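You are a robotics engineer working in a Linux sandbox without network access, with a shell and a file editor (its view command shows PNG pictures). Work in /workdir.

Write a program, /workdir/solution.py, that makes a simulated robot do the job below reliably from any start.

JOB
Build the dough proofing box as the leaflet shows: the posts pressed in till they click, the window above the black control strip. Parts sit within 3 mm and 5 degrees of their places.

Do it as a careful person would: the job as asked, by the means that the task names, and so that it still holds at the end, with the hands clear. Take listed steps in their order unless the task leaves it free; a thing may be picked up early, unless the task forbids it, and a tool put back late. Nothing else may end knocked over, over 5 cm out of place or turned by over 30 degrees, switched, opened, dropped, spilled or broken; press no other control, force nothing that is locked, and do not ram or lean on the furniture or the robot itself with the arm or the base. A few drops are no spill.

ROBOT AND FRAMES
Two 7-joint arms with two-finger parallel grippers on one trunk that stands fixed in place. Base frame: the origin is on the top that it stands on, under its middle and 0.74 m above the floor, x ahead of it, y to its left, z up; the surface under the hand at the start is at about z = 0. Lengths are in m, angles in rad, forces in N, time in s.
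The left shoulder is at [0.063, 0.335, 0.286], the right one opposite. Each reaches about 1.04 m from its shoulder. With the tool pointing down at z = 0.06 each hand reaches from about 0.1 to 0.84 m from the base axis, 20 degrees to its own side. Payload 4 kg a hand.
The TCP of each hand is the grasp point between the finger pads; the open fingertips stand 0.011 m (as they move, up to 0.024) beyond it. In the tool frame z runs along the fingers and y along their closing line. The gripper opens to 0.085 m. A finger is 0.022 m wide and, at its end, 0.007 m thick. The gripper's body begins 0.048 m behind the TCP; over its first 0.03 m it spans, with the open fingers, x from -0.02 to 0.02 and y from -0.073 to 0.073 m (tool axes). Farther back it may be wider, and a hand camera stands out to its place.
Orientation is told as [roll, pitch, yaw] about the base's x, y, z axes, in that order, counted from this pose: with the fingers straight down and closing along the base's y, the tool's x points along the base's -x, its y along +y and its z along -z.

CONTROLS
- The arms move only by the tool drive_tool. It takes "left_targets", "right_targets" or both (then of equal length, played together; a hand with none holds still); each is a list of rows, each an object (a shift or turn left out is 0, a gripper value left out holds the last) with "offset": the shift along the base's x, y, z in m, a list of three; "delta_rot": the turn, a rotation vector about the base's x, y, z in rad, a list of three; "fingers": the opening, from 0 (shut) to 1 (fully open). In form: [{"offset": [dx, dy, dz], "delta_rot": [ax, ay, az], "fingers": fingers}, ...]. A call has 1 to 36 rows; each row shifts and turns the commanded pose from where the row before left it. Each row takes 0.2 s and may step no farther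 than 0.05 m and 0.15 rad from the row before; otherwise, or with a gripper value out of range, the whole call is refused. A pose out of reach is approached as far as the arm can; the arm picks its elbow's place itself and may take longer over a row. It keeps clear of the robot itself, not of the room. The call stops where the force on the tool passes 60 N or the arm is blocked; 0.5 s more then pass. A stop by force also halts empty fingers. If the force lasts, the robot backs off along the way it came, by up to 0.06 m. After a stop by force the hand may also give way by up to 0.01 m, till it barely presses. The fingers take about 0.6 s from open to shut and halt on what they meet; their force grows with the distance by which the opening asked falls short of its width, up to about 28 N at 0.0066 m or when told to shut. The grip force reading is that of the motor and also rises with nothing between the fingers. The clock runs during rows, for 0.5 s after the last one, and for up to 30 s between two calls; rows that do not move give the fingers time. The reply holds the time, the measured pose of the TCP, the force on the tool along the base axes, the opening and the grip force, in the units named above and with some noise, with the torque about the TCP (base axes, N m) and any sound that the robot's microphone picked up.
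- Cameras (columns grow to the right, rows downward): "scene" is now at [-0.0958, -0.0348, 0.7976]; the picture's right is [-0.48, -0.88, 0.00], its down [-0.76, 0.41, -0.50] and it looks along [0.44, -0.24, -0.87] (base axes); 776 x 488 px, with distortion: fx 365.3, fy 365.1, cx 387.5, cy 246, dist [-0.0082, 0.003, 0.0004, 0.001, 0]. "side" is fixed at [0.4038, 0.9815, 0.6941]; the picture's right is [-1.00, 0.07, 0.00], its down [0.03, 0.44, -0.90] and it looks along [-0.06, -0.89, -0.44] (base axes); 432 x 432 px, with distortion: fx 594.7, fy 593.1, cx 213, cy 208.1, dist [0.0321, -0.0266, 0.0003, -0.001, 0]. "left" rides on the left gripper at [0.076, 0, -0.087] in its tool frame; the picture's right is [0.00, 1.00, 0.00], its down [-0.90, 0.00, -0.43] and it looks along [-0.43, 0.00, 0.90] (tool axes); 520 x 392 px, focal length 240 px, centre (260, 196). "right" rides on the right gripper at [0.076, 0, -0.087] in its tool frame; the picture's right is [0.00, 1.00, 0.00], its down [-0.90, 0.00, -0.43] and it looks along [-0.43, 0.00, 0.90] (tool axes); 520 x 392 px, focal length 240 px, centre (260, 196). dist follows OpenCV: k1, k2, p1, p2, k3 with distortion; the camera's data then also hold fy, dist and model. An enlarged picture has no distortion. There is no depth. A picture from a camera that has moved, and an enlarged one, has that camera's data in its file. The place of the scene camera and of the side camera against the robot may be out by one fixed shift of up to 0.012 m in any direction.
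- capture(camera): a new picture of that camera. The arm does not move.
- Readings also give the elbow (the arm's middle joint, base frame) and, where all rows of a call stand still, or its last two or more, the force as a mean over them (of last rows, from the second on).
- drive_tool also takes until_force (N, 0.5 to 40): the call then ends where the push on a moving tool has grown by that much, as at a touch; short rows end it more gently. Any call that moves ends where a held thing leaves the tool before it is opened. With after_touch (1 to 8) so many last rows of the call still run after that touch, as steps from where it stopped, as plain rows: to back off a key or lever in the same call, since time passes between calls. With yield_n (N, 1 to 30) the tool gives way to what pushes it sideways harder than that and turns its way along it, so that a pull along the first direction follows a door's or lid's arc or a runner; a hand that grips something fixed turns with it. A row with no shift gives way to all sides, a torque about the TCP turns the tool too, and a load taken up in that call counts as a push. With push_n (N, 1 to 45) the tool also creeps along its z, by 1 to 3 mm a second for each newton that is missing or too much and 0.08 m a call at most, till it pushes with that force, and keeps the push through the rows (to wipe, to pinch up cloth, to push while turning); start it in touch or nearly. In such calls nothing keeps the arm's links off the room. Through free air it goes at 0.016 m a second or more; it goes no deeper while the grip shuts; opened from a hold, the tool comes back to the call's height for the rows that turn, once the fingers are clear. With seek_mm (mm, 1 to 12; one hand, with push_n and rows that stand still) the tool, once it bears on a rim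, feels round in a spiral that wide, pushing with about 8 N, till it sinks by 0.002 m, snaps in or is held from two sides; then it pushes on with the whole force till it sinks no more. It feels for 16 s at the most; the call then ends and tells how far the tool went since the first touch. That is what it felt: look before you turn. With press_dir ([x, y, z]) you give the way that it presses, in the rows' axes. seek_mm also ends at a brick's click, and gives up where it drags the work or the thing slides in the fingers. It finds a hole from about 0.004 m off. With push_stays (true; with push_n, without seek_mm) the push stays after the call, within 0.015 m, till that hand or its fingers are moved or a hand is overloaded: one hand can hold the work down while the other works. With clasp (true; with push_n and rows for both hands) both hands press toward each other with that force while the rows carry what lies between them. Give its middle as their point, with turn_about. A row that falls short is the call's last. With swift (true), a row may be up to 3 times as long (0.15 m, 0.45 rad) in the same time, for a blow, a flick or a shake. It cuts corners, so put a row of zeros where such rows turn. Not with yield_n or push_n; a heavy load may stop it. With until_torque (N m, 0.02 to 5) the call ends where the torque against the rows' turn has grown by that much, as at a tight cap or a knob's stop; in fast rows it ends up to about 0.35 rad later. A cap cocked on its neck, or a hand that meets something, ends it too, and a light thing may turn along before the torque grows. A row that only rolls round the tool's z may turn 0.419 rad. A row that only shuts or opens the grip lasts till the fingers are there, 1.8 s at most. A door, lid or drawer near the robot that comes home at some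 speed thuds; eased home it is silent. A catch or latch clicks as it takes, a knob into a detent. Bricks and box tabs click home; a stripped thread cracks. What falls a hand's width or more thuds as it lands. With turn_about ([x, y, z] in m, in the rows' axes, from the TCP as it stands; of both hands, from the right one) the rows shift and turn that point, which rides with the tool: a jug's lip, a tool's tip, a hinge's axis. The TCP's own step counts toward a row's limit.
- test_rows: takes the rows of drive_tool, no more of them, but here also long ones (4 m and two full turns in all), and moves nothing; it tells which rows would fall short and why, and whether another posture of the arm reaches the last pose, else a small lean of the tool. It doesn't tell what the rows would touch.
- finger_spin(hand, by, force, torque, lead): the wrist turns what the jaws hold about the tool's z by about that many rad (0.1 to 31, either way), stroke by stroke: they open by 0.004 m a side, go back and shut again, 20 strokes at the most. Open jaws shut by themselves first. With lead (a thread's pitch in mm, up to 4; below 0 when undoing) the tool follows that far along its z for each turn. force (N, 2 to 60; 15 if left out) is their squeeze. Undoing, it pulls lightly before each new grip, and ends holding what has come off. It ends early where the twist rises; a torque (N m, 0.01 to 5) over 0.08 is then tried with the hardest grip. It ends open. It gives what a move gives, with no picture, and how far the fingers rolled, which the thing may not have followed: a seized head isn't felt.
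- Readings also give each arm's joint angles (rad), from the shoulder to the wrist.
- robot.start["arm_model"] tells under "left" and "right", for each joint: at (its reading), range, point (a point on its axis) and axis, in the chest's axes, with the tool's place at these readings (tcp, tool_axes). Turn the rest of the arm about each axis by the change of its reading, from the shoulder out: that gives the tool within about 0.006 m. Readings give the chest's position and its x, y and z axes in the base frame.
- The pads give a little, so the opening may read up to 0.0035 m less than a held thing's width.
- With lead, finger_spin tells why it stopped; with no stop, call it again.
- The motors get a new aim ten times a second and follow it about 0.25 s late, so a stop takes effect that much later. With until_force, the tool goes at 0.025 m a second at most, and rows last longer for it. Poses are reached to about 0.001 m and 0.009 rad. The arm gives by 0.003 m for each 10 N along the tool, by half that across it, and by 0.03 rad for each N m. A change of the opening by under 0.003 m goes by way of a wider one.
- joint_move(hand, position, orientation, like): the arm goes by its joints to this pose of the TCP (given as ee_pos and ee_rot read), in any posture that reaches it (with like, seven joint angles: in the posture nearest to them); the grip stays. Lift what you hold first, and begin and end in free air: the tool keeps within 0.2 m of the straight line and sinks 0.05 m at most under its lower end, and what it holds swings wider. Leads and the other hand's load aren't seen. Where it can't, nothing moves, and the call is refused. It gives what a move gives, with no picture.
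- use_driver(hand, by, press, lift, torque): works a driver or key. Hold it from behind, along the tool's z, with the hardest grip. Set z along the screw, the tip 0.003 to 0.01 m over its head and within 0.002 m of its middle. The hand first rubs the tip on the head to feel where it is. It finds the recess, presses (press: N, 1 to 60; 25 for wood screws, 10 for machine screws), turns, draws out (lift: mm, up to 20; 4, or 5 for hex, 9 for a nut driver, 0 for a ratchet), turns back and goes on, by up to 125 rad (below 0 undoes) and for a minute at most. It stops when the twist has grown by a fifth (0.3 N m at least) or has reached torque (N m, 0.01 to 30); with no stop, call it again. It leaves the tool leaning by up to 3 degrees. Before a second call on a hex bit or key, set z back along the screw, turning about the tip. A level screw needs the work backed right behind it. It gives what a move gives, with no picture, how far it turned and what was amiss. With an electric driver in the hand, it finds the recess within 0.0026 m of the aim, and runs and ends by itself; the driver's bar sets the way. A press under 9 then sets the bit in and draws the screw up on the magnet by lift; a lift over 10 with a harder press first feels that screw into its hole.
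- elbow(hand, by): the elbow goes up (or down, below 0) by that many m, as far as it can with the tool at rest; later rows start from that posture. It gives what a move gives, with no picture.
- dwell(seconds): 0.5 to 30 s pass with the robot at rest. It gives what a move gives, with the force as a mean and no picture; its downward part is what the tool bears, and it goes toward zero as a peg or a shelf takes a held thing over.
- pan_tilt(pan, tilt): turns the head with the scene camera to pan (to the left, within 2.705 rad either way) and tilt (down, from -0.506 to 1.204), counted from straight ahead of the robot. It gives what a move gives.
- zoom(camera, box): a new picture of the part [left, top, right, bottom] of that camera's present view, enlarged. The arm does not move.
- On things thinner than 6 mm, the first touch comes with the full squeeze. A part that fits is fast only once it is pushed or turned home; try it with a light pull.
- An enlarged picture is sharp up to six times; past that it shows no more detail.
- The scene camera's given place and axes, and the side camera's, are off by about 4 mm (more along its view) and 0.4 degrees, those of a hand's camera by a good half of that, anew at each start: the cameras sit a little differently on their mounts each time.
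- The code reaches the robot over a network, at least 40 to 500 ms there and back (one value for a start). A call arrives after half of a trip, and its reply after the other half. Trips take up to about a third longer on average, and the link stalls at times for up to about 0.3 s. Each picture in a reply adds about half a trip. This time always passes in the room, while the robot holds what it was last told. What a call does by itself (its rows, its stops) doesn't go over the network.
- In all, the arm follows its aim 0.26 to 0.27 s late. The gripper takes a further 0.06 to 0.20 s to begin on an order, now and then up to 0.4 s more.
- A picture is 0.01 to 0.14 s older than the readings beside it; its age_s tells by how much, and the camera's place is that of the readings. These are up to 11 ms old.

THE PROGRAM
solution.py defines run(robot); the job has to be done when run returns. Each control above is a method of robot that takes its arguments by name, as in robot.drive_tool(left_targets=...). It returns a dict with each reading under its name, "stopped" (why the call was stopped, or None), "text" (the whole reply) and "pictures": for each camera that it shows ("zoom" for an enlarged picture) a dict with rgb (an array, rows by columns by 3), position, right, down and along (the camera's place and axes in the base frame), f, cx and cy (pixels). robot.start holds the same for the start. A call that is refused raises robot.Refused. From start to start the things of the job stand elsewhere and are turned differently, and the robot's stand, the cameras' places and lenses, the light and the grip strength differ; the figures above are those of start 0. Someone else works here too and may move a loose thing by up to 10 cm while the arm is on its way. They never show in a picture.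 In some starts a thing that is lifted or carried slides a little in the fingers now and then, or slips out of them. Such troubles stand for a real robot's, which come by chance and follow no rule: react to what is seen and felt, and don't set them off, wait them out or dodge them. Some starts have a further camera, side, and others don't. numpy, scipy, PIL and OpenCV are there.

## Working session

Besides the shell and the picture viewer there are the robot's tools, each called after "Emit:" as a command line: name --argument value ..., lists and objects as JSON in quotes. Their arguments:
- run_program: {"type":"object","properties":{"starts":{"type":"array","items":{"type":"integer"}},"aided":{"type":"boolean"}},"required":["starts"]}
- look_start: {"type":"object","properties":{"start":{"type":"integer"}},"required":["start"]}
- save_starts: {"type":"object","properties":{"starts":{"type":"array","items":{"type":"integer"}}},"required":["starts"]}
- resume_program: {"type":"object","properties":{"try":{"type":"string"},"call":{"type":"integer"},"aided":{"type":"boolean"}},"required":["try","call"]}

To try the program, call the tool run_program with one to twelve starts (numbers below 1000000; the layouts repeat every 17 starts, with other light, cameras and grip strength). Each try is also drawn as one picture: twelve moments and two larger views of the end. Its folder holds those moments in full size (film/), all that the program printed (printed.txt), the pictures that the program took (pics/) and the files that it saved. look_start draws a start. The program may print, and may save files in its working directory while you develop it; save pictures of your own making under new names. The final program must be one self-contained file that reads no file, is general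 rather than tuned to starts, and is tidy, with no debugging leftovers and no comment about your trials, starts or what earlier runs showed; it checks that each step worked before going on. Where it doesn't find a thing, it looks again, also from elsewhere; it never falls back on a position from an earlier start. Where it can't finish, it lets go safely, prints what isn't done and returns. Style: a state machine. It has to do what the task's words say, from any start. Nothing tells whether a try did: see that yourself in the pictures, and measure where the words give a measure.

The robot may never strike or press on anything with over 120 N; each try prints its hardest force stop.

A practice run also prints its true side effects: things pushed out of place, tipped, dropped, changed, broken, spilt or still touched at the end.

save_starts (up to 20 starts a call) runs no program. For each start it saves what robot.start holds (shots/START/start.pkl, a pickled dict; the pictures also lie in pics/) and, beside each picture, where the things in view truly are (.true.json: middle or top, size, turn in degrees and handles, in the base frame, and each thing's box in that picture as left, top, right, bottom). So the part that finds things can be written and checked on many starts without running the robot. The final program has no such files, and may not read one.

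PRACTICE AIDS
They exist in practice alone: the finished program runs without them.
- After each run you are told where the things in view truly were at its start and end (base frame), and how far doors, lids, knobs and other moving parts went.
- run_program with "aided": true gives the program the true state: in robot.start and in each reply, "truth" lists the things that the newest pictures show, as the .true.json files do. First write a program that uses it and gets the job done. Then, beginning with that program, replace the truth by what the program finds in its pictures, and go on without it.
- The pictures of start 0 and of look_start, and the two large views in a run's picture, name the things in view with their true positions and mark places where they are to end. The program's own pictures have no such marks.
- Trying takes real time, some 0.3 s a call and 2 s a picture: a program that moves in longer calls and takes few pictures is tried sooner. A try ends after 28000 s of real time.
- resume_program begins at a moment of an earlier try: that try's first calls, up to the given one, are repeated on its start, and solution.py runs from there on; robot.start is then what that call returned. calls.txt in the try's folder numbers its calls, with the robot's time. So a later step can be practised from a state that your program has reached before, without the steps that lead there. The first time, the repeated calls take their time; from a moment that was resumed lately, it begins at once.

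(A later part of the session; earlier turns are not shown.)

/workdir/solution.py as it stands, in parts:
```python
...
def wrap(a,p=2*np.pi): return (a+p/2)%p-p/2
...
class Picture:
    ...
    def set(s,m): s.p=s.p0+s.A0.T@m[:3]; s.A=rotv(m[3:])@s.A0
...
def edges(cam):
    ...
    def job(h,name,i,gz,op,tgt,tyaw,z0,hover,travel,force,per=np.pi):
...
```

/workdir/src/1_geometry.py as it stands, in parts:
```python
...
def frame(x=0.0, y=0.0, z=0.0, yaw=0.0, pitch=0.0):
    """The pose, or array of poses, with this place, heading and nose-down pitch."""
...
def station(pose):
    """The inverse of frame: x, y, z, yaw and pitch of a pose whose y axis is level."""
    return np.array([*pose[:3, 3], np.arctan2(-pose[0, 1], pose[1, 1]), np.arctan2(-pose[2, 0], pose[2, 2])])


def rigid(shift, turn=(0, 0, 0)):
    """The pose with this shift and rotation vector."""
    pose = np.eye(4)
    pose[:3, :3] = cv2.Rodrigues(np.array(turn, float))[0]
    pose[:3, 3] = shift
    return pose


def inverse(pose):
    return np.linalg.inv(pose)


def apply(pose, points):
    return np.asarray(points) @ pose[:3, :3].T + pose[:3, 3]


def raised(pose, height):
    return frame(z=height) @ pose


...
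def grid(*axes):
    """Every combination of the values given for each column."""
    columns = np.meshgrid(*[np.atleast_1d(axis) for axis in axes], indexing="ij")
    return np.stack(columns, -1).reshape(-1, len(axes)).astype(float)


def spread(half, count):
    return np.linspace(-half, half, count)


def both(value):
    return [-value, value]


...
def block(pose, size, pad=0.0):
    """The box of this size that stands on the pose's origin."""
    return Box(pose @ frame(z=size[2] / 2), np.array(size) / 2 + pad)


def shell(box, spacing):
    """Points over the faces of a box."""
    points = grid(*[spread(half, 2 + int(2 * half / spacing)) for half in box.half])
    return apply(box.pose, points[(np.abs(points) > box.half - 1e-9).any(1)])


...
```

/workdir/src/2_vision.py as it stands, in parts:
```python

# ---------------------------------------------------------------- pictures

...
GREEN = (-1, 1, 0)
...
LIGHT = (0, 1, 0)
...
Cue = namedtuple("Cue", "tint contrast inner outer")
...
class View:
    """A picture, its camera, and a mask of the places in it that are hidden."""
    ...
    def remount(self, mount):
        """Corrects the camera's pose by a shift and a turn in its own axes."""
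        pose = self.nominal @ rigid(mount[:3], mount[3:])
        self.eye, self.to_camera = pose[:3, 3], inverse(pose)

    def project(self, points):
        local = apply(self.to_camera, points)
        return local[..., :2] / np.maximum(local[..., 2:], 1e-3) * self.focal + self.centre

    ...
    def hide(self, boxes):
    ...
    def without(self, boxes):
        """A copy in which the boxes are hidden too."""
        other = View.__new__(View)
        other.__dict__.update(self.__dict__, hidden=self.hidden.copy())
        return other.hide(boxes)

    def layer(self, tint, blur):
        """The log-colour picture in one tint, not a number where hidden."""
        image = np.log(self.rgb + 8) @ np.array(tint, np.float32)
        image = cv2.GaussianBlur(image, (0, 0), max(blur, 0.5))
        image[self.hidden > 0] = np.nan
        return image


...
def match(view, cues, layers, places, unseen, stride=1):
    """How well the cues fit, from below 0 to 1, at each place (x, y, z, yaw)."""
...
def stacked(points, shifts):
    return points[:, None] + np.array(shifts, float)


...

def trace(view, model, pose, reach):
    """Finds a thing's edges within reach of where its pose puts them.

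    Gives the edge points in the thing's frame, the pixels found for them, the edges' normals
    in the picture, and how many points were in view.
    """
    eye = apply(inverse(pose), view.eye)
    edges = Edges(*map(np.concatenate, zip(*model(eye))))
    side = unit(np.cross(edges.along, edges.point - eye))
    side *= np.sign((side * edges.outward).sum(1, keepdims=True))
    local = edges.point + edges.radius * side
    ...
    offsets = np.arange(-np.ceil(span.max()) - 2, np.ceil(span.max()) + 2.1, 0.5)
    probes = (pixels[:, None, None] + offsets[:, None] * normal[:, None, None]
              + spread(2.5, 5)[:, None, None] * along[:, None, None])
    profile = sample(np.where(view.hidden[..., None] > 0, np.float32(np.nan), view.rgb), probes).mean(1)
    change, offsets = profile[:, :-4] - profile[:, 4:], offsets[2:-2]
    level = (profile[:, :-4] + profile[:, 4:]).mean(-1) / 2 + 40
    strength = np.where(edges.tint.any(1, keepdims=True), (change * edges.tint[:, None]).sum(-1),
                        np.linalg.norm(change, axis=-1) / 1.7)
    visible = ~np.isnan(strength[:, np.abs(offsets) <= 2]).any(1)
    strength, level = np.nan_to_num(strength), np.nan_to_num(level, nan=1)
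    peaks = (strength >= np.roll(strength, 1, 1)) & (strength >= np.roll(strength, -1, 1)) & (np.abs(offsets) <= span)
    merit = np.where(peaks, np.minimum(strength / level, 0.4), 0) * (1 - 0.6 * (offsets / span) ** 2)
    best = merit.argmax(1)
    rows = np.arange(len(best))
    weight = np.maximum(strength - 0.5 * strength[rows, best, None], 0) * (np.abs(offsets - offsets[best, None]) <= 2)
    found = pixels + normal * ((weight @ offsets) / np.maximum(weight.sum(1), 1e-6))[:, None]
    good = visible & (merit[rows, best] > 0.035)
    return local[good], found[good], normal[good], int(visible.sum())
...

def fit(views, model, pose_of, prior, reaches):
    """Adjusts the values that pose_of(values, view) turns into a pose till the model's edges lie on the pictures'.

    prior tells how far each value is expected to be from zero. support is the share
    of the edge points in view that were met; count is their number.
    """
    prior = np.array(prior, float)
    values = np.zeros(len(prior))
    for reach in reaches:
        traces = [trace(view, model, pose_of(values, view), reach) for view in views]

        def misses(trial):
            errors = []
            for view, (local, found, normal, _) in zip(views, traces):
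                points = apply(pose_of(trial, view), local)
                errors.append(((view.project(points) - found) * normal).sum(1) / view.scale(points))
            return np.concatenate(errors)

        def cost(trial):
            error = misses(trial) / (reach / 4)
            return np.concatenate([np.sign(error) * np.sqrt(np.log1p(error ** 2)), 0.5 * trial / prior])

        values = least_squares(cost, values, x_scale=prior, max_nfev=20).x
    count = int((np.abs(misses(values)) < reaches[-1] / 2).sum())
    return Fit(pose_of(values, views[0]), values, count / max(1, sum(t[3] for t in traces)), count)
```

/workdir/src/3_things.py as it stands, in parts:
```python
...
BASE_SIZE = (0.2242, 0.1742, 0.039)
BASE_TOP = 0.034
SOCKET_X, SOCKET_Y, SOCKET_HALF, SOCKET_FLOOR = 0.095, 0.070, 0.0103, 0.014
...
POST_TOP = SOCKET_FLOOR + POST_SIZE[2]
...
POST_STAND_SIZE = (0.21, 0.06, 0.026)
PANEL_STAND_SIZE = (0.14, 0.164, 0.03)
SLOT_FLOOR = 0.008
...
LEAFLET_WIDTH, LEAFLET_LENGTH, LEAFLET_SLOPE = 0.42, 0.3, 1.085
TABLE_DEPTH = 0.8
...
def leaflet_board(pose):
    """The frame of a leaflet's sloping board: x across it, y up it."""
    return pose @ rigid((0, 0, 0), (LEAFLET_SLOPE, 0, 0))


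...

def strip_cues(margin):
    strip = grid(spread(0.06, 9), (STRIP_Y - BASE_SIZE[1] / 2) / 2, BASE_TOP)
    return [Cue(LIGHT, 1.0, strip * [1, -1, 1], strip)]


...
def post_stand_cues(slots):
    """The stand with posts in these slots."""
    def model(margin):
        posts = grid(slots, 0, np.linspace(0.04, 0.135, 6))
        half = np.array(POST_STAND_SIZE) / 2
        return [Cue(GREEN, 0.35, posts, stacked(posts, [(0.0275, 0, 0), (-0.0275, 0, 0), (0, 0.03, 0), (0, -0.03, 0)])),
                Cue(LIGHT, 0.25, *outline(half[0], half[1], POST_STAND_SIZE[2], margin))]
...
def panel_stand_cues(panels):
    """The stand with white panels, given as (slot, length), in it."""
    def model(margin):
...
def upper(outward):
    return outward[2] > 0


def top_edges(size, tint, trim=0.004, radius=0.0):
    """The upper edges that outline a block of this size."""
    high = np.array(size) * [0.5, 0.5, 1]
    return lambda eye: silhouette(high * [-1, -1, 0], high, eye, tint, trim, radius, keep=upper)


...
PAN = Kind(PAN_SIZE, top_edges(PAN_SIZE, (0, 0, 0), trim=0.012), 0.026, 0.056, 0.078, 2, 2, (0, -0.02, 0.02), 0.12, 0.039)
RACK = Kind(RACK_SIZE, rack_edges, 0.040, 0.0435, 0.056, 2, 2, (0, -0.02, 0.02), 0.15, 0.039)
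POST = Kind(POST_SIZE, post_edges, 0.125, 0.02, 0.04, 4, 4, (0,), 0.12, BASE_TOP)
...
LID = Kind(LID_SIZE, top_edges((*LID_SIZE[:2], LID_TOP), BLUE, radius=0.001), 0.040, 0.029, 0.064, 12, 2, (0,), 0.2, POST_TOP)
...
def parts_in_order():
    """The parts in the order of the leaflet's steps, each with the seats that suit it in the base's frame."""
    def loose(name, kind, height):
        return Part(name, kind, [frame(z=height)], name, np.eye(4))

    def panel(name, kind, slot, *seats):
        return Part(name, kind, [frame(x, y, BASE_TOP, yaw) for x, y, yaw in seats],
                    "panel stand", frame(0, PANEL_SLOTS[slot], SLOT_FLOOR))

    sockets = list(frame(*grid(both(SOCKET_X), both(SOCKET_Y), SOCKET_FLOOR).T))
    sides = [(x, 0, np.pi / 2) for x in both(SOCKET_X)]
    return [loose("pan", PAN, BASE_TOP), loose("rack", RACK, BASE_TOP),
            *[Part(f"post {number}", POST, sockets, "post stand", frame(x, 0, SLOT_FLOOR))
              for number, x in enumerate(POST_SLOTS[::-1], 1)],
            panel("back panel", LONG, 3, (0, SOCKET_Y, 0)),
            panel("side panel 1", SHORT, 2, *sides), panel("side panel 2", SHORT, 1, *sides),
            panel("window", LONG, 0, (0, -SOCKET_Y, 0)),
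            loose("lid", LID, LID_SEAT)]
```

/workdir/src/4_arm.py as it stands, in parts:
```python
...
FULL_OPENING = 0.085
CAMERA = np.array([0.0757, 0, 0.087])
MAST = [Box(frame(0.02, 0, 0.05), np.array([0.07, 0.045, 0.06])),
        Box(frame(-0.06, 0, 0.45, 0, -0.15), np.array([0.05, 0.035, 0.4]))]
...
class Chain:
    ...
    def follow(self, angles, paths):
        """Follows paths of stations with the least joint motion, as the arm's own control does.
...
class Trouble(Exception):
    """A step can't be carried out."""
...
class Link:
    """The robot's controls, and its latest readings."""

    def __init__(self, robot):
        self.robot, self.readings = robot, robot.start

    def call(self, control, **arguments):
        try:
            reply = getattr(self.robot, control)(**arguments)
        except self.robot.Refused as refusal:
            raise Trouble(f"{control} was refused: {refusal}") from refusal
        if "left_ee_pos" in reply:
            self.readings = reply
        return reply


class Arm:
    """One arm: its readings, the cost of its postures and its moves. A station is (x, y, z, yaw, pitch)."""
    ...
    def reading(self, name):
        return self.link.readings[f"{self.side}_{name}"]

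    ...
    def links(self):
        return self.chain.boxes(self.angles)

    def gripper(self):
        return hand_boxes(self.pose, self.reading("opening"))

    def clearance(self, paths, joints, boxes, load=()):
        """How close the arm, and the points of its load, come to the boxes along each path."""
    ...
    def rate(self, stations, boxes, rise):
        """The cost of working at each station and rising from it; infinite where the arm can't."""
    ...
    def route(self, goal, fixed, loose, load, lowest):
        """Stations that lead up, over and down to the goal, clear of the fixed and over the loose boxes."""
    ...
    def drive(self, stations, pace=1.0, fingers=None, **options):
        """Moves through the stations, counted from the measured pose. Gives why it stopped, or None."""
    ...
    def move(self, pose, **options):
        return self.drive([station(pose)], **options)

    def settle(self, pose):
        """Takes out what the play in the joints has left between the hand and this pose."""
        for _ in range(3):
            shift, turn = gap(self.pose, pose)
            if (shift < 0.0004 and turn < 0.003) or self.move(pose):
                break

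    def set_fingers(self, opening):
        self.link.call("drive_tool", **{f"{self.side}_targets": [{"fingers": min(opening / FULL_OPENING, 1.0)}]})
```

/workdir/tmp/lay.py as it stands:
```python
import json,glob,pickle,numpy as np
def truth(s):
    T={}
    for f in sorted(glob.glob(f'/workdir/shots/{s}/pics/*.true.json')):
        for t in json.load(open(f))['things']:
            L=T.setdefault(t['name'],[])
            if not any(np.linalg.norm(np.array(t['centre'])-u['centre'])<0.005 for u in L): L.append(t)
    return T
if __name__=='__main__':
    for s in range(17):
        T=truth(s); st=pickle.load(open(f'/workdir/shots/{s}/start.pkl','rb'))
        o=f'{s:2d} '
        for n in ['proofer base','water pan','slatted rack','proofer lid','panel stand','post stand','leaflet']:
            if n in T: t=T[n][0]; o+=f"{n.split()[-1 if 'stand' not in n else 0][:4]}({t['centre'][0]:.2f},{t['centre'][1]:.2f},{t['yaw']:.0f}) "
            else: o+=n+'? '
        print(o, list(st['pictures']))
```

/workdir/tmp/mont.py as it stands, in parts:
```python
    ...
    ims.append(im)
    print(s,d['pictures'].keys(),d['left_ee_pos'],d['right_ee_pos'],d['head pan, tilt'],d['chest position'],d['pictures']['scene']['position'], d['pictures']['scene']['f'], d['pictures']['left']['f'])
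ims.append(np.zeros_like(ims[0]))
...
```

```bash
cd /workdir; python3 - <<'E'
s=open('/workdir/src/4_arm.py').read()
s=s.replace('''        self.robot, self.readings = robot, robot.start
''','''        self.robot, self.readings, self.sounds = robot, robot.start, ""
''').replace('''            self.readings = reply
''','''            self.readings = reply
        self.sounds += f" {reply.get('heard', '')}"
''').replace('''"""The robot's controls, and its latest readings."""''','''"""The robot's controls, its latest readings and the sounds it has heard."""''')
open('/workdir/src/4_arm.py','w').write(s)
s=open('/workdir/src/2_vision.py').read()
s=s.replace('''def trace(view, model, pose, reach):
    """Finds a thing's edges within reach of where its pose puts them.
''','''def moved(model, offset):
    """The edge model of a part that lies at this offset."""
    turn = offset[:3, :3].T
    return lambda eye: [line._replace(point=apply(offset, line.point), along=line.along @ turn, outward=line.outward @ turn)
                        for line in model(apply(inverse(offset), eye))]


def joined(*models):
    return lambda eye: [line for model in models for line in model(eye)]


def screened(points, eye, boxes):
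    """Which of the points the boxes screen from the eye."""
    hit = np.zeros(len(points), bool)
    for box in boxes:
        start, end = apply(inverse(box.pose), points), apply(inverse(box.pose), eye)
        bounds = (np.array([-box.half, box.half])[:, None] - start) / (end - start + 1e-12)
        hit |= np.maximum(bounds.min(0).max(1), 0) < np.minimum(bounds.max(0).min(1), 1)
    return hit


def trace(view, model, pose, reach, screens):
    """Finds a thing's edges within reach of where its pose puts them.
''').replace('''    visible = ~np.isnan(strength[:, np.abs(offsets) <= 2]).any(1)
''','''    visible = ~np.isnan(strength[:, np.abs(offsets) <= 2]).any(1) & ~screened(points, view.eye, screens)
''').replace("def fit(views, model, pose_of, prior, reaches):","def fit(views, model, pose_of, prior, reaches, screens=()):").replace("pose_of(values, view), reach) for","pose_of(values, view), reach, screens) for")
open('/workdir/src/2_vision.py','w').write(s)
s=open('/workdir/src/3_things.py').read()
s=s.replace('''def strip_cues(''','''def corner_cues(margin):
    """The tops of the four posts on the base."""
    tops = [post + grid(both(0.006), both(0.006), 0) for post in grid(both(SOCKET_X), both(SOCKET_Y), POST_TOP)]
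    around = grid(both(0.006 + margin), both(0.006 + margin), 0)
    return [Cue(GREEN, 0.3, np.concatenate(tops), np.concatenate([stacked(top, around) for top in tops]))]


def strip_cues(''')
open('/workdir/src/3_things.py','w').write(s)
E
cat > src/5_world.py <<'E'

# ---------------------------------------------------------------- what is where

FOUND = 0.55
STANDS = {"post stand": POST_STAND_SIZE, "panel stand": PANEL_STAND_SIZE}


class Eyes:
    """The cameras, with the corrections found for their mounts."""

    def __init__(self, link, arms):
        self.link, self.arms = link, arms
        self.whole = dict(link.readings["pictures"])
        self.mounts = {camera: np.zeros(6) for camera in ("scene", *arms)}
        self.taken_from = {side: arm.pose for side, arm in arms.items()}
        self.calibrated = set()

    def view(self, camera, shot):
        """The picture with the robot's own body hidden."""
        boxes = MAST[:1]
        for side, arm in self.arms.items():
            own = side == camera
            boxes = boxes + arm.links()[:2 if own else None] + arm.gripper()[:-1 if own else None]
        return View(shot, self.mounts[camera]).hide(boxes)

    def look(self, camera, boxes=()):
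        """A new picture, enlarged on the boxes if any are given."""
        if boxes:
            aim = View(self.whole[camera], self.mounts[camera])
            points = np.concatenate([shell(box, 1) for box in boxes])
            if camera in self.arms:
                points = apply(self.taken_from[camera] @ inverse(self.arms[camera].pose), points)
            size = np.array(aim.hidden.shape[::-1])
            pixels = np.clip(aim.project(points), 0, size)
            half = size / 2 * max((np.ptp(pixels, axis=0) / size).max(), 1 / 6)
            if half[0] < 0.45 * size[0]:
                middle = np.clip((pixels.min(0) + pixels.max(0)) / 2, half, size - half)
                box = np.round([*(middle - half), *(middle + half)]).astype(int).tolist()
                return self.view(camera, self.link.call("zoom", camera=camera, box=box)["pictures"]["zoom"])
        shot = self.link.call("capture", camera=camera)["pictures"][camera]
        if camera == "scene":
            self.whole[camera] = shot
        return self.view(camera, shot)


class World:
    """Where the table, the base, the stands and the parts are, and how to find them in a view."""

    def __init__(self, arms):
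        self.arms = arms
        self.parts = parts_in_order()
        self.where = {}
        self.leaflets = []

    def pose(self, part):
        return (self.arms[part.holder].pose if part.holder in self.arms else self.where[part.holder]) @ part.offset

    def on(self, holder):
        return [part for part in self.parts if part.holder == holder]

    def boxes(self, thing, pad=0.0):
        """The boxes of a thing that has been found and of the parts on it."""
        size = {"base": BASE_SIZE, **STANDS}.get(thing)
        return ([block(self.where[thing], size, pad)] if size else []) + self.part_boxes(self.on(thing), pad)

    def part_boxes(self, parts, pad=0.0):
        return [block(self.pose(part), part.kind.size, pad) for part in parts
                if part.holder in self.where or part.holder in self.arms]

    def fixed(self, arm):
        """What no part of this arm may come near: walls, leaflets and the rest of the robot."""
        table = self.where["table"]
        boxes = [Box(table @ frame(0.5, 1), np.array([0.5, 3, 3])), Box(table @ frame(0, -0.5), np.array([3, 0.5, 3]))]
        boxes += [Box(leaflet_board(pose) @ frame(0, LEAFLET_LENGTH / 2, -0.08),
                      np.array([LEAFLET_WIDTH / 2, LEAFLET_LENGTH / 2, 0.08])) for pose in self.leaflets]
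        for other in self.arms.values():
            boxes += other.links()[:1] if other is arm else other.links() + other.gripper()[-4:]
        return boxes + MAST

    def loose(self):
        """What lies on the table. Beyond the stands, and till they are found, anything may."""
        things = [thing for thing in self.where if thing != "table"]
        known = all(stand in things for stand in STANDS)
        edge_y = max(self.where[stand][1, 3] for stand in STANDS) + 0.15 if known else -2
        unknown = Box(frame(0, edge_y + 2), np.array([2, 2, 0.18 if known else 0.28]))
        return [box for thing in things for box in self.boxes(thing)] + [unknown]

    def table_places(self, step, yaws):
        places = grid(np.arange(0.02 - TABLE_DEPTH, -0.02, step), np.arange(0.03, 1.6, step), 0, yaws)
        places[:, :3] = apply(self.where["table"], places[:, :3])
        return places

    def find_room(self, view):
        """Finds the table's corner between the two walls, and the leaflets that stand on it."""
        corners = grid(np.arange(0.55, 0.9, 0.02), np.arange(-1.5, -0.35, 0.02), 0, spread(0.12, 7))
        self.where["table"], score = search(view, table_cues, corners, 0.02, 0.04)
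        places = self.table_places(0.012, spread(0.4, 9) - np.pi / 2)
        places = places[places[:, 0] > self.where["table"][0, 3] - 0.4]
        self.leaflets = []
        for _ in range(2):
            pose, leaflet_score = search(view, leaflet_cues, places, 0.012, 0.1)
            if leaflet_score > 0.45:
                self.leaflets.append(pose)
                places = places[np.linalg.norm(places[:, :2] - pose[:2, 3], axis=1) > LEAFLET_WIDTH]
        return score > 0.4

    def looks(self, thing):
        """A thing's cues, the steps in place and in turn to search it by, and its edge model."""
        parts = self.on(thing)
        if thing == "base":
            posts = [part for part in parts if part.kind is POST]
            return (corner_cues if len(posts) == 4 else base_cues, 0.008, 0.1,
                    joined(base_edges, *[moved(post_edges, post.offset) for post in posts]))
        if thing == "post stand":
            return post_stand_cues([part.offset[0, 3] for part in parts]), 0.008, 0.1, top_edges(POST_STAND_SIZE, LIGHT)
        if thing == "panel stand":
            white = [(part.offset[1, 3], part.kind.size[0]) for part in parts if part.name != "window"]
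            return panel_stand_cues(white), 0.008, 0.1, top_edges((*PANEL_STAND_SIZE[:2], SLOT_FLOOR), LIGHT)
        kind = parts[0].kind
        return *{PAN: (pan_cues, 0.007, 0.2), RACK: (rack_cues, 0.007, 0.1), LID: (lid_cues, 0.01, 0.12)}[kind], kind.edges

    def find(self, thing, view, reach=None):
        """Searches the view for a thing: within reach of where it was, or all over the table."""
        cues, step, turn, _ = self.looks(thing)
        last = self.where.get(thing)
        if reach:
            offsets = np.arange(-reach, reach + step, step)
            yaws = np.arange(-1, 1, turn / np.pi * 2) * np.pi / 2 if reach > 0.05 else spread(3 * turn, 7)
            places = station(last)[:4] + grid(offsets, offsets, 0, yaws)
        else:
            heading = -np.pi / 2 if last is None else station(last)[3]
            places = self.table_places(step, heading + np.arange(-np.pi / 2, np.pi / 2, turn))
        others = [box for other in self.where if other not in (thing, "table") for box in self.boxes(other)]
        held = self.part_boxes([part for part in self.parts if part.holder in self.arms], 0.003)
        pose, score = search(view.without(held + ([] if reach else others)), cues, places, step, turn)
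        if score > FOUND:
            self.where[thing] = pose
            if thing == "base":
                self.face_strip(view)
        return score > FOUND

    def face_strip(self, view):
        """Turns the base's frame round if the view shows the black strip on the other side."""
        places = station(self.where["base"])[:4] + grid(0, 0, 0, (0, np.pi))
        scores = match(view, strip_cues(0), {LIGHT: view.layer(LIGHT, 0)}, places, 0)
        if scores[1] > max(scores[0], 0.3) and not self.on("base"):
            self.where["base"] = frame(*places[1])
        return scores.max() > 0.3

    def screens(self, thing):
        """The boxes that may screen a thing's own edges."""
        return [box for part in self.parts if part.name != thing
                for box in self.part_boxes([part], -0.002 if part.kind is POST and part.holder == thing == "base" else 0.002)]

    def measure(self, thing, view):
        """Fits a thing's edges in the view, and keeps the pose if they fit well."""
        last = self.where[thing]
        result = fit([view], self.looks(thing)[3], lambda v, _: last @ frame(v[0], v[1], 0, v[2]),
                     (0.01, 0.01, 0.1), (0.006, 0.003, 0.0012), self.screens(thing))
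        good = result.support > 0.6 and result.count >= 12
        if good:
            self.where[thing] = result.pose
        return good

    def track(self, thing, view):
        """Brings a thing's pose up to date from a close view, wherever in it the thing is now."""
        return self.measure(thing, view) or any(self.find(thing, view, reach) and self.measure(thing, view)
                                                for reach in (0.025, 0.15))

E
cat > src/6_builder.py <<'E'

# ---------------------------------------------------------------- the state machine

TOUCH_FORCE, CLICK_FORCE = 7.0, 32.0
HOVER = 0.007
MOST_TRIES = 5
Plan = namedtuple("Plan", "arm grip seat")


class Builder:
    """Each state is a method that does one step, checks it and gives the next state."""

    def __init__(self, robot):
        self.link = Link(robot)
        self.arms = {side: Arm(self.link, side) for side in ("left", "right")}
        self.eyes = Eyes(self.link, self.arms)
        self.world = World(self.arms)
        self.todo = list(self.world.parts)
        self.plan = None
        self.parked = set()

    def run(self):
        state = self.survey
        while state:
            try:
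                state = state()
            except Trouble as trouble:
                print(f"Trouble: {trouble}")
                state = self.give_up if state != self.give_up else None

    @property
    def part(self):
        return self.todo[0]

    @property
    def arm(self):
        return self.plan.arm

    # ------------------------------------------------------------ moving

    def travel(self, arm, goal, fingers=None):
        """Takes a hand, and what it holds, to a pose by a clear way. Tells whether it kept its load."""
        self.parked.discard(arm.side)
        held = self.world.on(arm.side)
        load = np.concatenate([shell(block(part.offset, part.kind.size), 0.04) for part in held] or [np.zeros((0, 3))])
        lowest = 0.065 - load[:, 2].min() if held else 0.2
        stations = arm.route(station(goal), self.world.fixed(arm), self.world.loose(), load, lowest)
        stopped = arm.drive(stations, pace=0.8 if held else 1.0, fingers=fingers)
        if held and not self.holding():
            return False
        if stopped or gap(arm.pose, goal)[0] > 0.015:
            raise Trouble(f"the {arm.side} arm didn't arrive ({stopped})")
        return True

    def park(self, arm):
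        """Takes an arm out to its own side, high over the table."""
        if arm.side in self.parked:
            return
        swing, radius = grid(np.linspace(-0.2, 1.3, 7), (0.27, 0.34)).T
        azimuth = arm.outward * swing
        stations = np.column_stack([arm.shoulder + radius[:, None] * np.column_stack([np.cos(azimuth), np.sin(azimuth)]),
                                    np.full(len(swing), 0.36), azimuth, np.zeros(len(swing))])
        boxes = [Box(box.pose, box.half + 0.03) for box in self.world.fixed(arm)[:2]]
        self.travel(arm, frame(*stations[np.argmin(arm.rate(stations, boxes, 0) - swing)]))
        self.parked.add(arm.side)

    def other(self, arm):
        return self.arms["left" if arm.side == "right" else "right"]

    def vantage(self, arm, point, height, heading=None):
        """The cost and the pose of the hand that best shows a point from this height."""
        yaw, pitch = grid(np.arange(-np.pi, np.pi, np.pi / 8), (0, -0.25, -0.5)).T
        turns = frame(yaw=yaw, pitch=pitch)[:, :3, :3]
        sight = turns @ [-0.2, 0, -1]
        eyes = point + sight * (height / sight[:, 2:])
        stations = np.column_stack([eyes - turns @ CAMERA, yaw, pitch])
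        turn = np.abs(wrap(yaw - (station(arm.pose)[3] if heading is None else heading)))
        cost = arm.rate(stations, self.world.fixed(arm), 0) + turn * (0.3 if heading is None else 2) - pitch
        return cost.min(), frame(*stations[np.argmin(cost)])

    # ------------------------------------------------------------ looking

    def lookouts(self, near):
        """Views of the table: by the head, then by the free hands, nearest to this point first."""
        pan, tilt = self.link.readings["head pan, tilt"]
        yield self.eyes.look("scene")
        table = self.world.where["table"]
        points = apply(table, grid((-0.55, -0.27), np.arange(0.25, 1.3, 0.33), 0))
        for point in sorted(points, key=lambda point: np.linalg.norm(point - near)):
            free = [arm for arm in self.arms.values() if not self.world.on(arm.side)]
            arm = min(free, key=lambda arm: np.linalg.norm(arm.shoulder - point[:2]))
            if not self.world.on(self.other(arm).side):
                self.park(self.other(arm))
            cost, pose = self.vantage(arm, point, 0.46)
            if np.isfinite(cost):
                self.travel(arm, pose)
                yield self.eyes.look(arm.side)

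    def find(self, things, near):
        missing = list(things)
        for view in self.lookouts(near):
            missing = [thing for thing in missing if not self.world.find(thing, view)]
            if not missing:
                return
        raise Trouble(f"can't find: {', '.join(missing)}")

    def holding(self):
        return abs(self.arm.reading("opening") - self.part.kind.width) < min(0.006, 0.6 * self.part.kind.width)

    def measure_hold(self):
        """Finds how the part sits between the fingers, where it can slide and swing."""
        part, hand = self.part, self.arm.pose
        view = self.eyes.look(self.arm.side, self.world.part_boxes([part], 0.012))
        spin = 0.05 if part.kind is LID else 1e-5
        result = fit([view], part.kind.edges, lambda v, _: hand @ frame(v[0], 0, v[1], v[3], v[2]) @ part.offset,
                     (0.003, 0.003, 0.03, spin), (0.005, 0.0025, 0.001))
        self.last_hold = result
        if result.support > 0.5 and part.kind in (POST, RACK, LID):
            part.offset = inverse(hand) @ result.pose

    def hand_at_seat(self):
        """The pose of the hand that puts the held part on its seat."""
        return self.world.where["base"] @ self.plan.seat @ inverse(self.part.offset)

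    def height_over_seat(self):
        return self.world.pose(self.part)[2, 3] - self.plan.seat[2, 3]

    # ------------------------------------------------------------ states

    def survey(self):
        """Finds the walls, clears the head's view and finds every thing of the job."""
        if not self.world.find_room(self.eyes.view("scene", self.eyes.whole["scene"])):
            raise Trouble("can't make out the table")
        for arm in self.arms.values():
            self.park(arm)
        self.world.find_room(self.eyes.look("scene"))
        self.find(["base", "post stand", "panel stand", "lid", "rack", "pan"], apply(self.world.where["table"], (-0.5, 0.2, 0)))
        return self.choose

    def choose(self):
        """Picks the arm, the grip and the seat that suit the next part best."""
        if not self.todo:
            return self.finish
        part, kind = self.part, self.part.kind
        part.tries += 1
        if part.tries > MOST_TRIES:
            raise Trouble(f"the {part.name} won't go in")
        taken = [other.offset for other in self.world.on("base") if other.kind is kind]
        seats = np.array([seat @ frame(yaw=turn) for seat in part.seats for turn in np.arange(kind.symmetry) * 2 * np.pi / kind.symmetry
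                          if all(gap(seat, other)[0] > 0.02 for other in taken)])
        best = (np.inf, None)
        for leans, offsets in (((0,), (0,)), ((0, -0.15, -0.3, -0.45, 0.15, 0.3), kind.offsets)):
            offset, yaw, lean = grid(offsets, np.arange(kind.headings) * 2 * np.pi / kind.headings, leans).T
            grips = frame(offset, 0, kind.grip_height + 0.008 * np.abs(lean), yaw, lean)
            picks = np.array([station(pose) for pose in self.world.pose(part) @ grips])
            places = np.array([station(pose) for pose in (self.world.where["base"] @ seats[:, None] @ grips).reshape(-1, 4, 4)])
            awkward = 4 * np.abs(lean) + 3 * np.maximum(lean, 0) + 40 * np.abs(offset) + 0.5 * np.abs(np.sin(yaw)) * (kind is POST)
            for arm in self.arms.values():
                boxes = [box for box in self.world.fixed(arm)]
                boxes = boxes[:2 + len(self.world.leaflets)] + [each.links()[0] for each in self.arms.values()] + MAST
                rise = max(kind.entry + 0.03, 0.12)
                cost = (awkward + arm.rate(picks, boxes, rise) + arm.rate(places, boxes, rise - 0.02).reshape(len(seats), -1)
                        + 0.7 * (arm.side in self.parked) + 1.5 * (arm.side not in self.eyes.calibrated))
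                seat, grip = np.unravel_index(np.argmin(cost), cost.shape)
                if cost.min() < best[0]:
                    best = (cost.min(), Plan(arm, grips[grip], seats[seat]))
            if best[0] < 3.5:
                break
        if best[1] is None:
            raise Trouble(f"no arm can take the {part.name} to its seat")
        self.plan = best[1]
        self.plan_cost = best[0]
        self.park(self.other(self.arm))
        return self.approach if self.arm.side in self.eyes.calibrated else self.calibrate

    def calibrate(self):
        """Looks at the base from three sides, to find both it and how this hand's camera sits on its mount."""
        arm, world, views, seen = self.arm, self.world, [], []
        azimuth = np.arctan2(*(world.where["base"][:2, 3] - arm.shoulder)[::-1])
        first = np.copysign(1.2, wrap(station(arm.pose)[3] - azimuth))
        for turn, height in ((first, 0.27), (0, 0.34), (-first, 0.27)):
            self.travel(arm, self.vantage(arm, apply(world.where["base"], (0, 0, BASE_TOP)), height, azimuth + turn)[1], FULL_OPENING)
            self.link.call("dwell", seconds=0.5)
            views.append(self.eyes.look(arm.side, [block(world.where["base"], BASE_SIZE, 0.025)]))
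            if not (world.find("base", views[-1], 0.025) and world.face_strip(views[-1]) and world.measure("base", views[-1])):
                self.find(["base"], world.where["base"][:3, 3])
                return self.choose
            seen.append(world.where["base"])

        def mounted(values, view):
            view.remount(values[3:])
            return seen[-1] @ frame(values[0], values[1], 0, values[2])

        result = fit(views, world.looks("base")[3], mounted, [0.01, 0.01, 0.1] + [0.003] * 3 + [0.004] * 3,
                     (0.008, 0.004, 0.002, 0.001), world.screens("base"))
        self.last_calibration = result
        if result.support > 0.7:
            world.where["base"], self.eyes.mounts[arm.side] = result.pose, result.values[3:]
            self.eyes.calibrated.add(arm.side)
            self.part.tries -= 1
        return self.choose

    def approach(self):
        """Goes over the part and looks at it twice on the way down."""
        part, arm, world = self.part, self.arm, self.world
        planned = world.pose(part)
        low = part.kind.size[2] - part.kind.grip_height + 0.04
        self.travel(arm, raised(planned @ self.plan.grip, part.kind.look_height), part.kind.gape)
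        for height in (low, low):
            view = self.eyes.look(arm.side, world.boxes(part.holder, 0.03))
            if not world.track(part.holder, view):
                return self.search
            shift, turn = gap(world.pose(part), planned)
            if shift > 0.035 or turn > 0.25:
                return self.choose
            arm.move(raised(world.pose(part) @ self.plan.grip, height))
        return self.grip

    def grip(self):
        """Lowers the open fingers around the part, shuts them and lifts it clear."""
        part, arm = self.part, self.arm
        target = self.world.pose(part) @ self.plan.grip
        arm.move(target, until_force=TOUCH_FORCE)
        if arm.pose[2, 3] < target[2, 3] + 0.004:
            arm.settle(target)
            arm.set_fingers(0)
            if self.holding():
                offset = inverse(arm.pose) @ self.world.pose(part)
                nominal = inverse(self.plan.grip)
                slide = (offset @ self.plan.grip)
                self.source = part.holder
                part.holder, part.offset = arm.side, frame(slide[0, 3], 0, slide[2, 3], 0, station(slide)[4]) @ nominal
                if part.name in self.world.where:
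                    del self.world.where[part.name]
                arm.move(raised(arm.pose, 0.035), pace=0.25)
                return self.carry if self.holding() else self.lost
            arm.set_fingers(part.kind.gape)
        arm.move(raised(target, part.kind.look_height))
        return self.choose

    def carry(self):
        """Takes the part over its seat and looks at the base from there."""
        part, arm, world = self.part, self.arm, self.world
        self.measure_hold()
        height = max(part.kind.entry + 0.02, 0.1) - self.plan.seat[2, 3]
        if not self.travel(arm, raised(self.hand_at_seat(), height)):
            return self.lost
        if part.kind is not LID and not world.track("base", self.eyes.look(arm.side, world.boxes("base", 0.02))):
            raise Trouble("lost the base")
        return self.align

    def align(self):
        """Holds the part just over its seat and corrects for how it sits in the fingers."""
        hover = self.part.kind.entry + HOVER - self.plan.seat[2, 3]
        self.arm.move(raised(self.hand_at_seat(), hover + 0.005), pace=0.5)
        self.measure_hold()
        self.arm.settle(raised(self.hand_at_seat(), hover))
        return self.seat if self.holding() else self.lost

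    def seat(self):
        """Lowers the part by touch till it rests on its seat, or clicks into it."""
        part, arm = self.part, self.arm
        target = self.hand_at_seat()
        self.link.sounds = ""
        inside = part.kind.entry - 0.006 - self.plan.seat[2, 3]
        heights = [*np.linspace(inside, 0.006, 1 + int(inside / 0.03)), -0.004] if inside > 0.006 else [-0.004]
        for height in heights:
            slow = height in (heights[0], heights[-1])
            force = CLICK_FORCE if part.kind is POST and height < 0 else TOUCH_FORCE
            if arm.move(raised(target, height), pace=0.05 if slow else 0.12, until_force=force):
                break
        if not self.holding():
            return self.lost
        if self.height_over_seat() < 0.003:
            return self.release
        part.tries += 1
        if part.tries > MOST_TRIES:
            raise Trouble(f"the {part.name} won't go in")
        arm.move(raised(target, part.kind.entry + 0.02 - self.plan.seat[2, 3]), pace=0.3)
        return self.carry

    def release(self):
        part, arm = self.part, self.arm
        arm.set_fingers(part.kind.gape)
        part.holder, part.offset = "base", self.plan.seat
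        arm.move(raised(arm.pose, part.kind.look_height), pace=0.7)
        return self.check

    def check(self):
        self.world.track("base", self.eyes.look(self.arm.side, self.world.boxes("base", 0.02)))
        self.todo.pop(0)
        return self.choose

    def lost(self):
        part, arm = self.part, self.arm
        part.holder, part.offset = part.name, np.eye(4)
        self.near = arm.pose[:3, 3] * [1, 1, 0]
        self.eyes.look(arm.side)
        arm.move(raised(arm.pose, 0.1), fingers=FULL_OPENING)
        self.eyes.look(arm.side)
        self.eyes.look("scene")
        if part.kind not in (PAN, RACK, LID):
            raise Trouble(f"dropped the {part.name}")
        return self.search

    def search(self):
        part = self.part
        near = self.world.where[part.holder][:3, 3] if part.holder in self.world.where else self.near
        self.find([part.holder], near)
        return self.choose

    def finish(self):
        for arm in self.arms.values():
            self.park(arm)
        print("The proofing box is built.")

    def give_up(self):
        print("Not done: " + ", ".join(part.name for part in self.todo))


def run(robot):
    Builder(robot).run()
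E
cat > src/debug.py <<'E'


# ================= development hooks (not part of the final program)
import pickle, time, copy, traceback, builtins
np.set_printoptions(precision=4, suppress=True, linewidth=200)
D = type("D", (), dict(n=0, state="", b=None, truth=[], t0=time.time(), cpu=0))
NAMES = {"base": "proofer base", "pan": "water pan", "rack": "slatted rack", "lid": "proofer lid", "post stand": "post stand", "panel stand": "panel stand",
         "post": "corner post", "back panel": "long back panel", "side panel": "short side panel", "window": "clear window panel"}
def fmt(p):
    s = station(p); return "(%.4f %.4f %.4f y%.1f p%.1f)" % (*s[:3], np.degrees(s[3]), np.degrees(s[4]))
def versus(name, pose, h):
    L = [t for t in D.truth if t["name"] == NAMES[name.rstrip(" 1234")]]
    if not L: return ""
    c = apply(pose, (0, 0, h / 2)); t = min(L, key=lambda t: np.linalg.norm(c - t["centre"]))
    e = (np.array(t["centre"]) - c) @ pose[:3, :3] * 1e3
    return " TRUE-EST(%.1f %.1f %.1f y%.1f tilt%d)" % (*e, wrap(t["yaw"] - np.degrees(station(pose)[3]), 90), t["tilt"])
def hook(cls, name):
    def deco(f):
        old = getattr(cls, name)
        def new(self, *a, **k): return f(old, self, *a, **k)
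        new.__name__ = name; setattr(cls, name, new)
    return deco
@hook(Link, "call")
def _(old, self, control, **a):
    r = old(self, control, **a); D.n += 1
    if "truth" in r and r.get("pictures"): D.truth = r["truth"]
    if control == "drive_tool":
        h = "left" if "left_targets" in a else "right"
        extra = [(k, v) for k, v in r.items() if k not in self.robot.start and "allow" not in k and "so far" not in k and not k.startswith("stopped")]
        if r["stopped"] or extra or "until_force" in a or "push_n" in a or "fingers" in a[h + "_targets"][0] and len(a[h + "_targets"]) == 1:
            print("      #%d" % D.n, h[0], fmt(D.b.arms[h].pose), "F", r[h + "_wrist_force"], "op", r[h + "_opening"], str(r["stopped"] or "")[:70], extra or "")
    return r
@hook(Eyes, "view")
def _(old, self, camera, shot):
    v = old(self, camera, shot); b = D.b
    part = b.todo[0].name if b.todo else "end"
    d = dict(shot={**shot, "rgb": cv2.imencode(".png", np.asarray(shot["rgb"]))[1]}, camera=camera, mount=self.mounts[camera].copy(), truth=D.truth,
             readings={k: x for k, x in self.link.readings.items() if k not in ("pictures", "text", "truth")}, model=self.link.robot.start.get("arm_model"),
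             where=copy.deepcopy(b.world.where), leaflets=list(b.world.leaflets), parts=[(p.holder, p.offset.copy()) for p in b.world.parts], part=part, state=D.state,
             plan=b.plan and (b.plan.arm.side, b.plan.grip, b.plan.seat))
    pickle.dump(d, open("v%03d_%s_%s_%s.pkl" % (D.n, part.replace(" ", ""), D.state, camera), "wb"))
    return v
_fit, _search = fit, search
def fit(*a, **k):
    D.fit = _fit(*a, **k); return D.fit
def search(*a, **k):
    D.search = _search(*a, **k); return D.search
def height(w, thing):
    return {"base": BASE_SIZE, **STANDS}[thing][2] if thing in ("base", *STANDS) else w.on(thing)[0].kind.size[2]
@hook(World, "find")
def _(old, self, thing, view, reach=None):
    r = old(self, thing, view, reach)
    print("    #%d find" % D.n, thing, reach, "%.2f" % D.search[1], (fmt(self.where[thing]) + versus(thing, self.where[thing], height(self, thing))) if r else "NO"); return r
@hook(World, "measure")
def _(old, self, thing, view):
    r = old(self, thing, view)
    print("    #%d measure" % D.n, thing, "%.2f/%d" % (D.fit.support, D.fit.count), np.round(D.fit.values * 1e3, 1), versus(thing, D.fit.pose, height(self, thing)), "" if r else "NO"); return r
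@hook(World, "find_room")
def _(old, self, view):
    r = old(self, view); print("    room", r, fmt(self.where["table"]), [fmt(p) for p in self.leaflets]); return r
@hook(Builder, "measure_hold")
def _(old, self, *a):
    before = self.world.pose(self.part); r = old(self, *a); p = self.part
    print("    #%d hold" % D.n, "%.2f/%d" % (D.fit.support, D.fit.count), np.round(D.fit.values * 1e3, 1), "before", versus(p.name, before, p.kind.size[2]), "after", versus(p.name, self.world.pose(p), p.kind.size[2]))
    if D.state == "align" and EXTRA: self.eyes.look("scene", self.world.part_boxes([p], 0.03))
    return r
EXTRA = True
for _name in STATES if "STATES" in globals() else "survey choose calibrate approach grip carry align seat release check lost search finish give_up".split():
    @hook(Builder, _name)
    def _(old, self, name=_name):
        D.state, D.b = name, self
        print("#%d t=%.0f real=%.0f %s %s" % (D.n, self.link.readings["clock"], time.time() - D.t0, name.upper(), self.todo[0].name if self.todo else ""))
        r = old(self)
        if name == "choose" and self.todo and self.plan: print("    plan", self.plan.arm.side, "grip", fmt(self.plan.grip), "seat", fmt(self.plan.seat), "cost %.2f" % getattr(self, "plan_cost", 0))
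        if name == "calibrate": print("    mount %.2f/%d" % (D.fit.support, D.fit.count), np.round(self.eyes.mounts[self.arm.side] * 1e3, 2), versus("base", self.world.where["base"], 0.039))
        if name == "seat" and self.part.holder in self.arms: print("    over seat %.1f" % (1e3 * self.height_over_seat()), self.link.sounds.split())
        if name == "check":
            for p in self.world.on("base")[-1:]: print("    placed", p.name, versus(p.name, self.world.pose(p), p.kind.size[2]))
        return r
E
cat > build.sh <<'E'
#!/bin/bash
cd /workdir; cat src/[1-9]_*.py > solution.py; [ "$1" = clean ] || cat src/debug.py >> solution.py; python3 -c "import solution" && wc -l solution.py
E
chmod +x build.sh; ./build.sh
cat > tmp/fake.py <<'E'
"""Kinematic stand-in robot with true places: tests only the planning."""
import sys,pickle,time,glob; sys.path.insert(0,'/workdir/tmp')
sys.argv=sys.argv+['']
from lay import truth
exec(''.join(open(f).read() for f in sorted(glob.glob('/workdir/src/[1-9]_*.py'))))
np.set_printoptions(precision=3,suppress=True,linewidth=200)
def tpose(s):
    T=truth(s%17); 
    for k,v in truth(s%17+17).items():
        if len(v)>len(T.get(k,[])): T[k]=v
    o={}
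    def f(t,dy=0): return frame(t['centre'][0],t['centre'][1],0,np.radians(t['yaw']))@frame(y=dy)
    for k,n in dict(base='proofer base',lid='proofer lid',pan='water pan',rack='slatted rack').items(): o[k]=f(T[n][0])
    o['panel stand']=f(T['long back panel'][0],-0.063)
    o['post stand']=frame(*np.mean([t['centre'][:2] for t in T['corner post']],0),0,np.radians(T['corner post'][0]['yaw']))
    return o
class Fake:
    class Refused(Exception): pass
    def __init__(s,n):
        s.start=pickle.load(open(f'/workdir/shots/{n}/start.pkl','rb')); s.r=dict(s.start); s.rows=0; s.worst=1; s.q=0
    def drive_tool(s,**k):
        h='left' if 'left_targets' in k else 'right'; arm=s.b.arms[h]; p=arm.pose; P=[]
        for r in k[h+'_targets']:
            assert np.linalg.norm(r.get('offset',[0]))<=0.05 and np.linalg.norm(r.get('delta_rot',[0]))<=0.15,r
            p=p.copy(); p[:3,3]+=r.get('offset',0); p[:3,:3]=rigid((0,0,0),r.get('delta_rot',(0,0,0)))[:3,:3]@p[:3,:3]; P.append(station(p))
            if 'fingers' in r: s.r[h+'_opening']=r['fingers']*0.085 or s.b.part.kind.width
        s.rows+=len(P)+2.5
        q,j,miss=arm.chain.follow(arm.angles,np.array([P])); room=arm.clearance(np.array([P]),j,s.b.world.fixed(arm))[0]
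        if miss[0]>0.003 or room<0.01: print('   !! miss %.3f room %.3f'%(miss[0],room),s.state,s.b.todo[0].name if s.b.todo else '',q[0,-1])
        s.r=dict(s.r); s.r[h+'_joint angles']=q[0,-1]; s.r[h+'_ee_pos']=p[:3,3]; s.r[h+'_ee_rot']=Rotation.from_matrix((p@frame(yaw=np.pi))[:3,:3]).as_euler('xyz'); s.r['stopped']=None
        return s.r
    def dwell(s,**k): return s.r
def test(n):
    f=Fake(n); b=Builder(f); f.b=b; tp=tpose(n); t0=time.time()
    v0=b.eyes.view('scene',f.start['pictures']['scene']); b.world.find_room(v0); b.world.find_room=lambda v:True
    b.eyes.look=lambda *a:None; b.find=lambda *a:b.world.where.update(tp); b.world.track=lambda *a:True; b.measure_hold=lambda *a:None
    def cal(): b.eyes.calibrated.add(b.arm.side); b.part.tries-=1; return b.choose
    b.calibrate=cal; st=b.survey; o=''
    try:
        while st:
            f.state=st.__name__; st=st()
            if f.state=='grip': g=station(b.plan.grip); o+=' %s:%s%.1f'%(b.part.name[:2],b.arm.side[0],b.plan_cost)+('(%.0f,%.2f)'%(g[0]*1e3,g[4]) if g[0] or abs(g[4])>0.01 else '')
    except Trouble as t: o+=' TROUBLE %s in %s %s'%(t,f.state,b.part.name)
    print(n,o,'sim %.0f cpu %.0f'%(f.rows*0.2,time.time()-t0),flush=True)
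if __name__=='__main__':
    for n in eval(sys.argv[1]): test(n)
E
export OMP_NUM_THREADS=1 OPENBLAS_NUM_THREADS=1; (python3 tmp/fake.py "range(9)" > tmp/o1.txt 2>&1 &  python3 tmp/fake.py "range(9,17)" > tmp/o2.txt 2>&1; wait); cat tmp/o1.txt tmp/o2.txt | grep -v "is built" | cut -c1-260
```

```text
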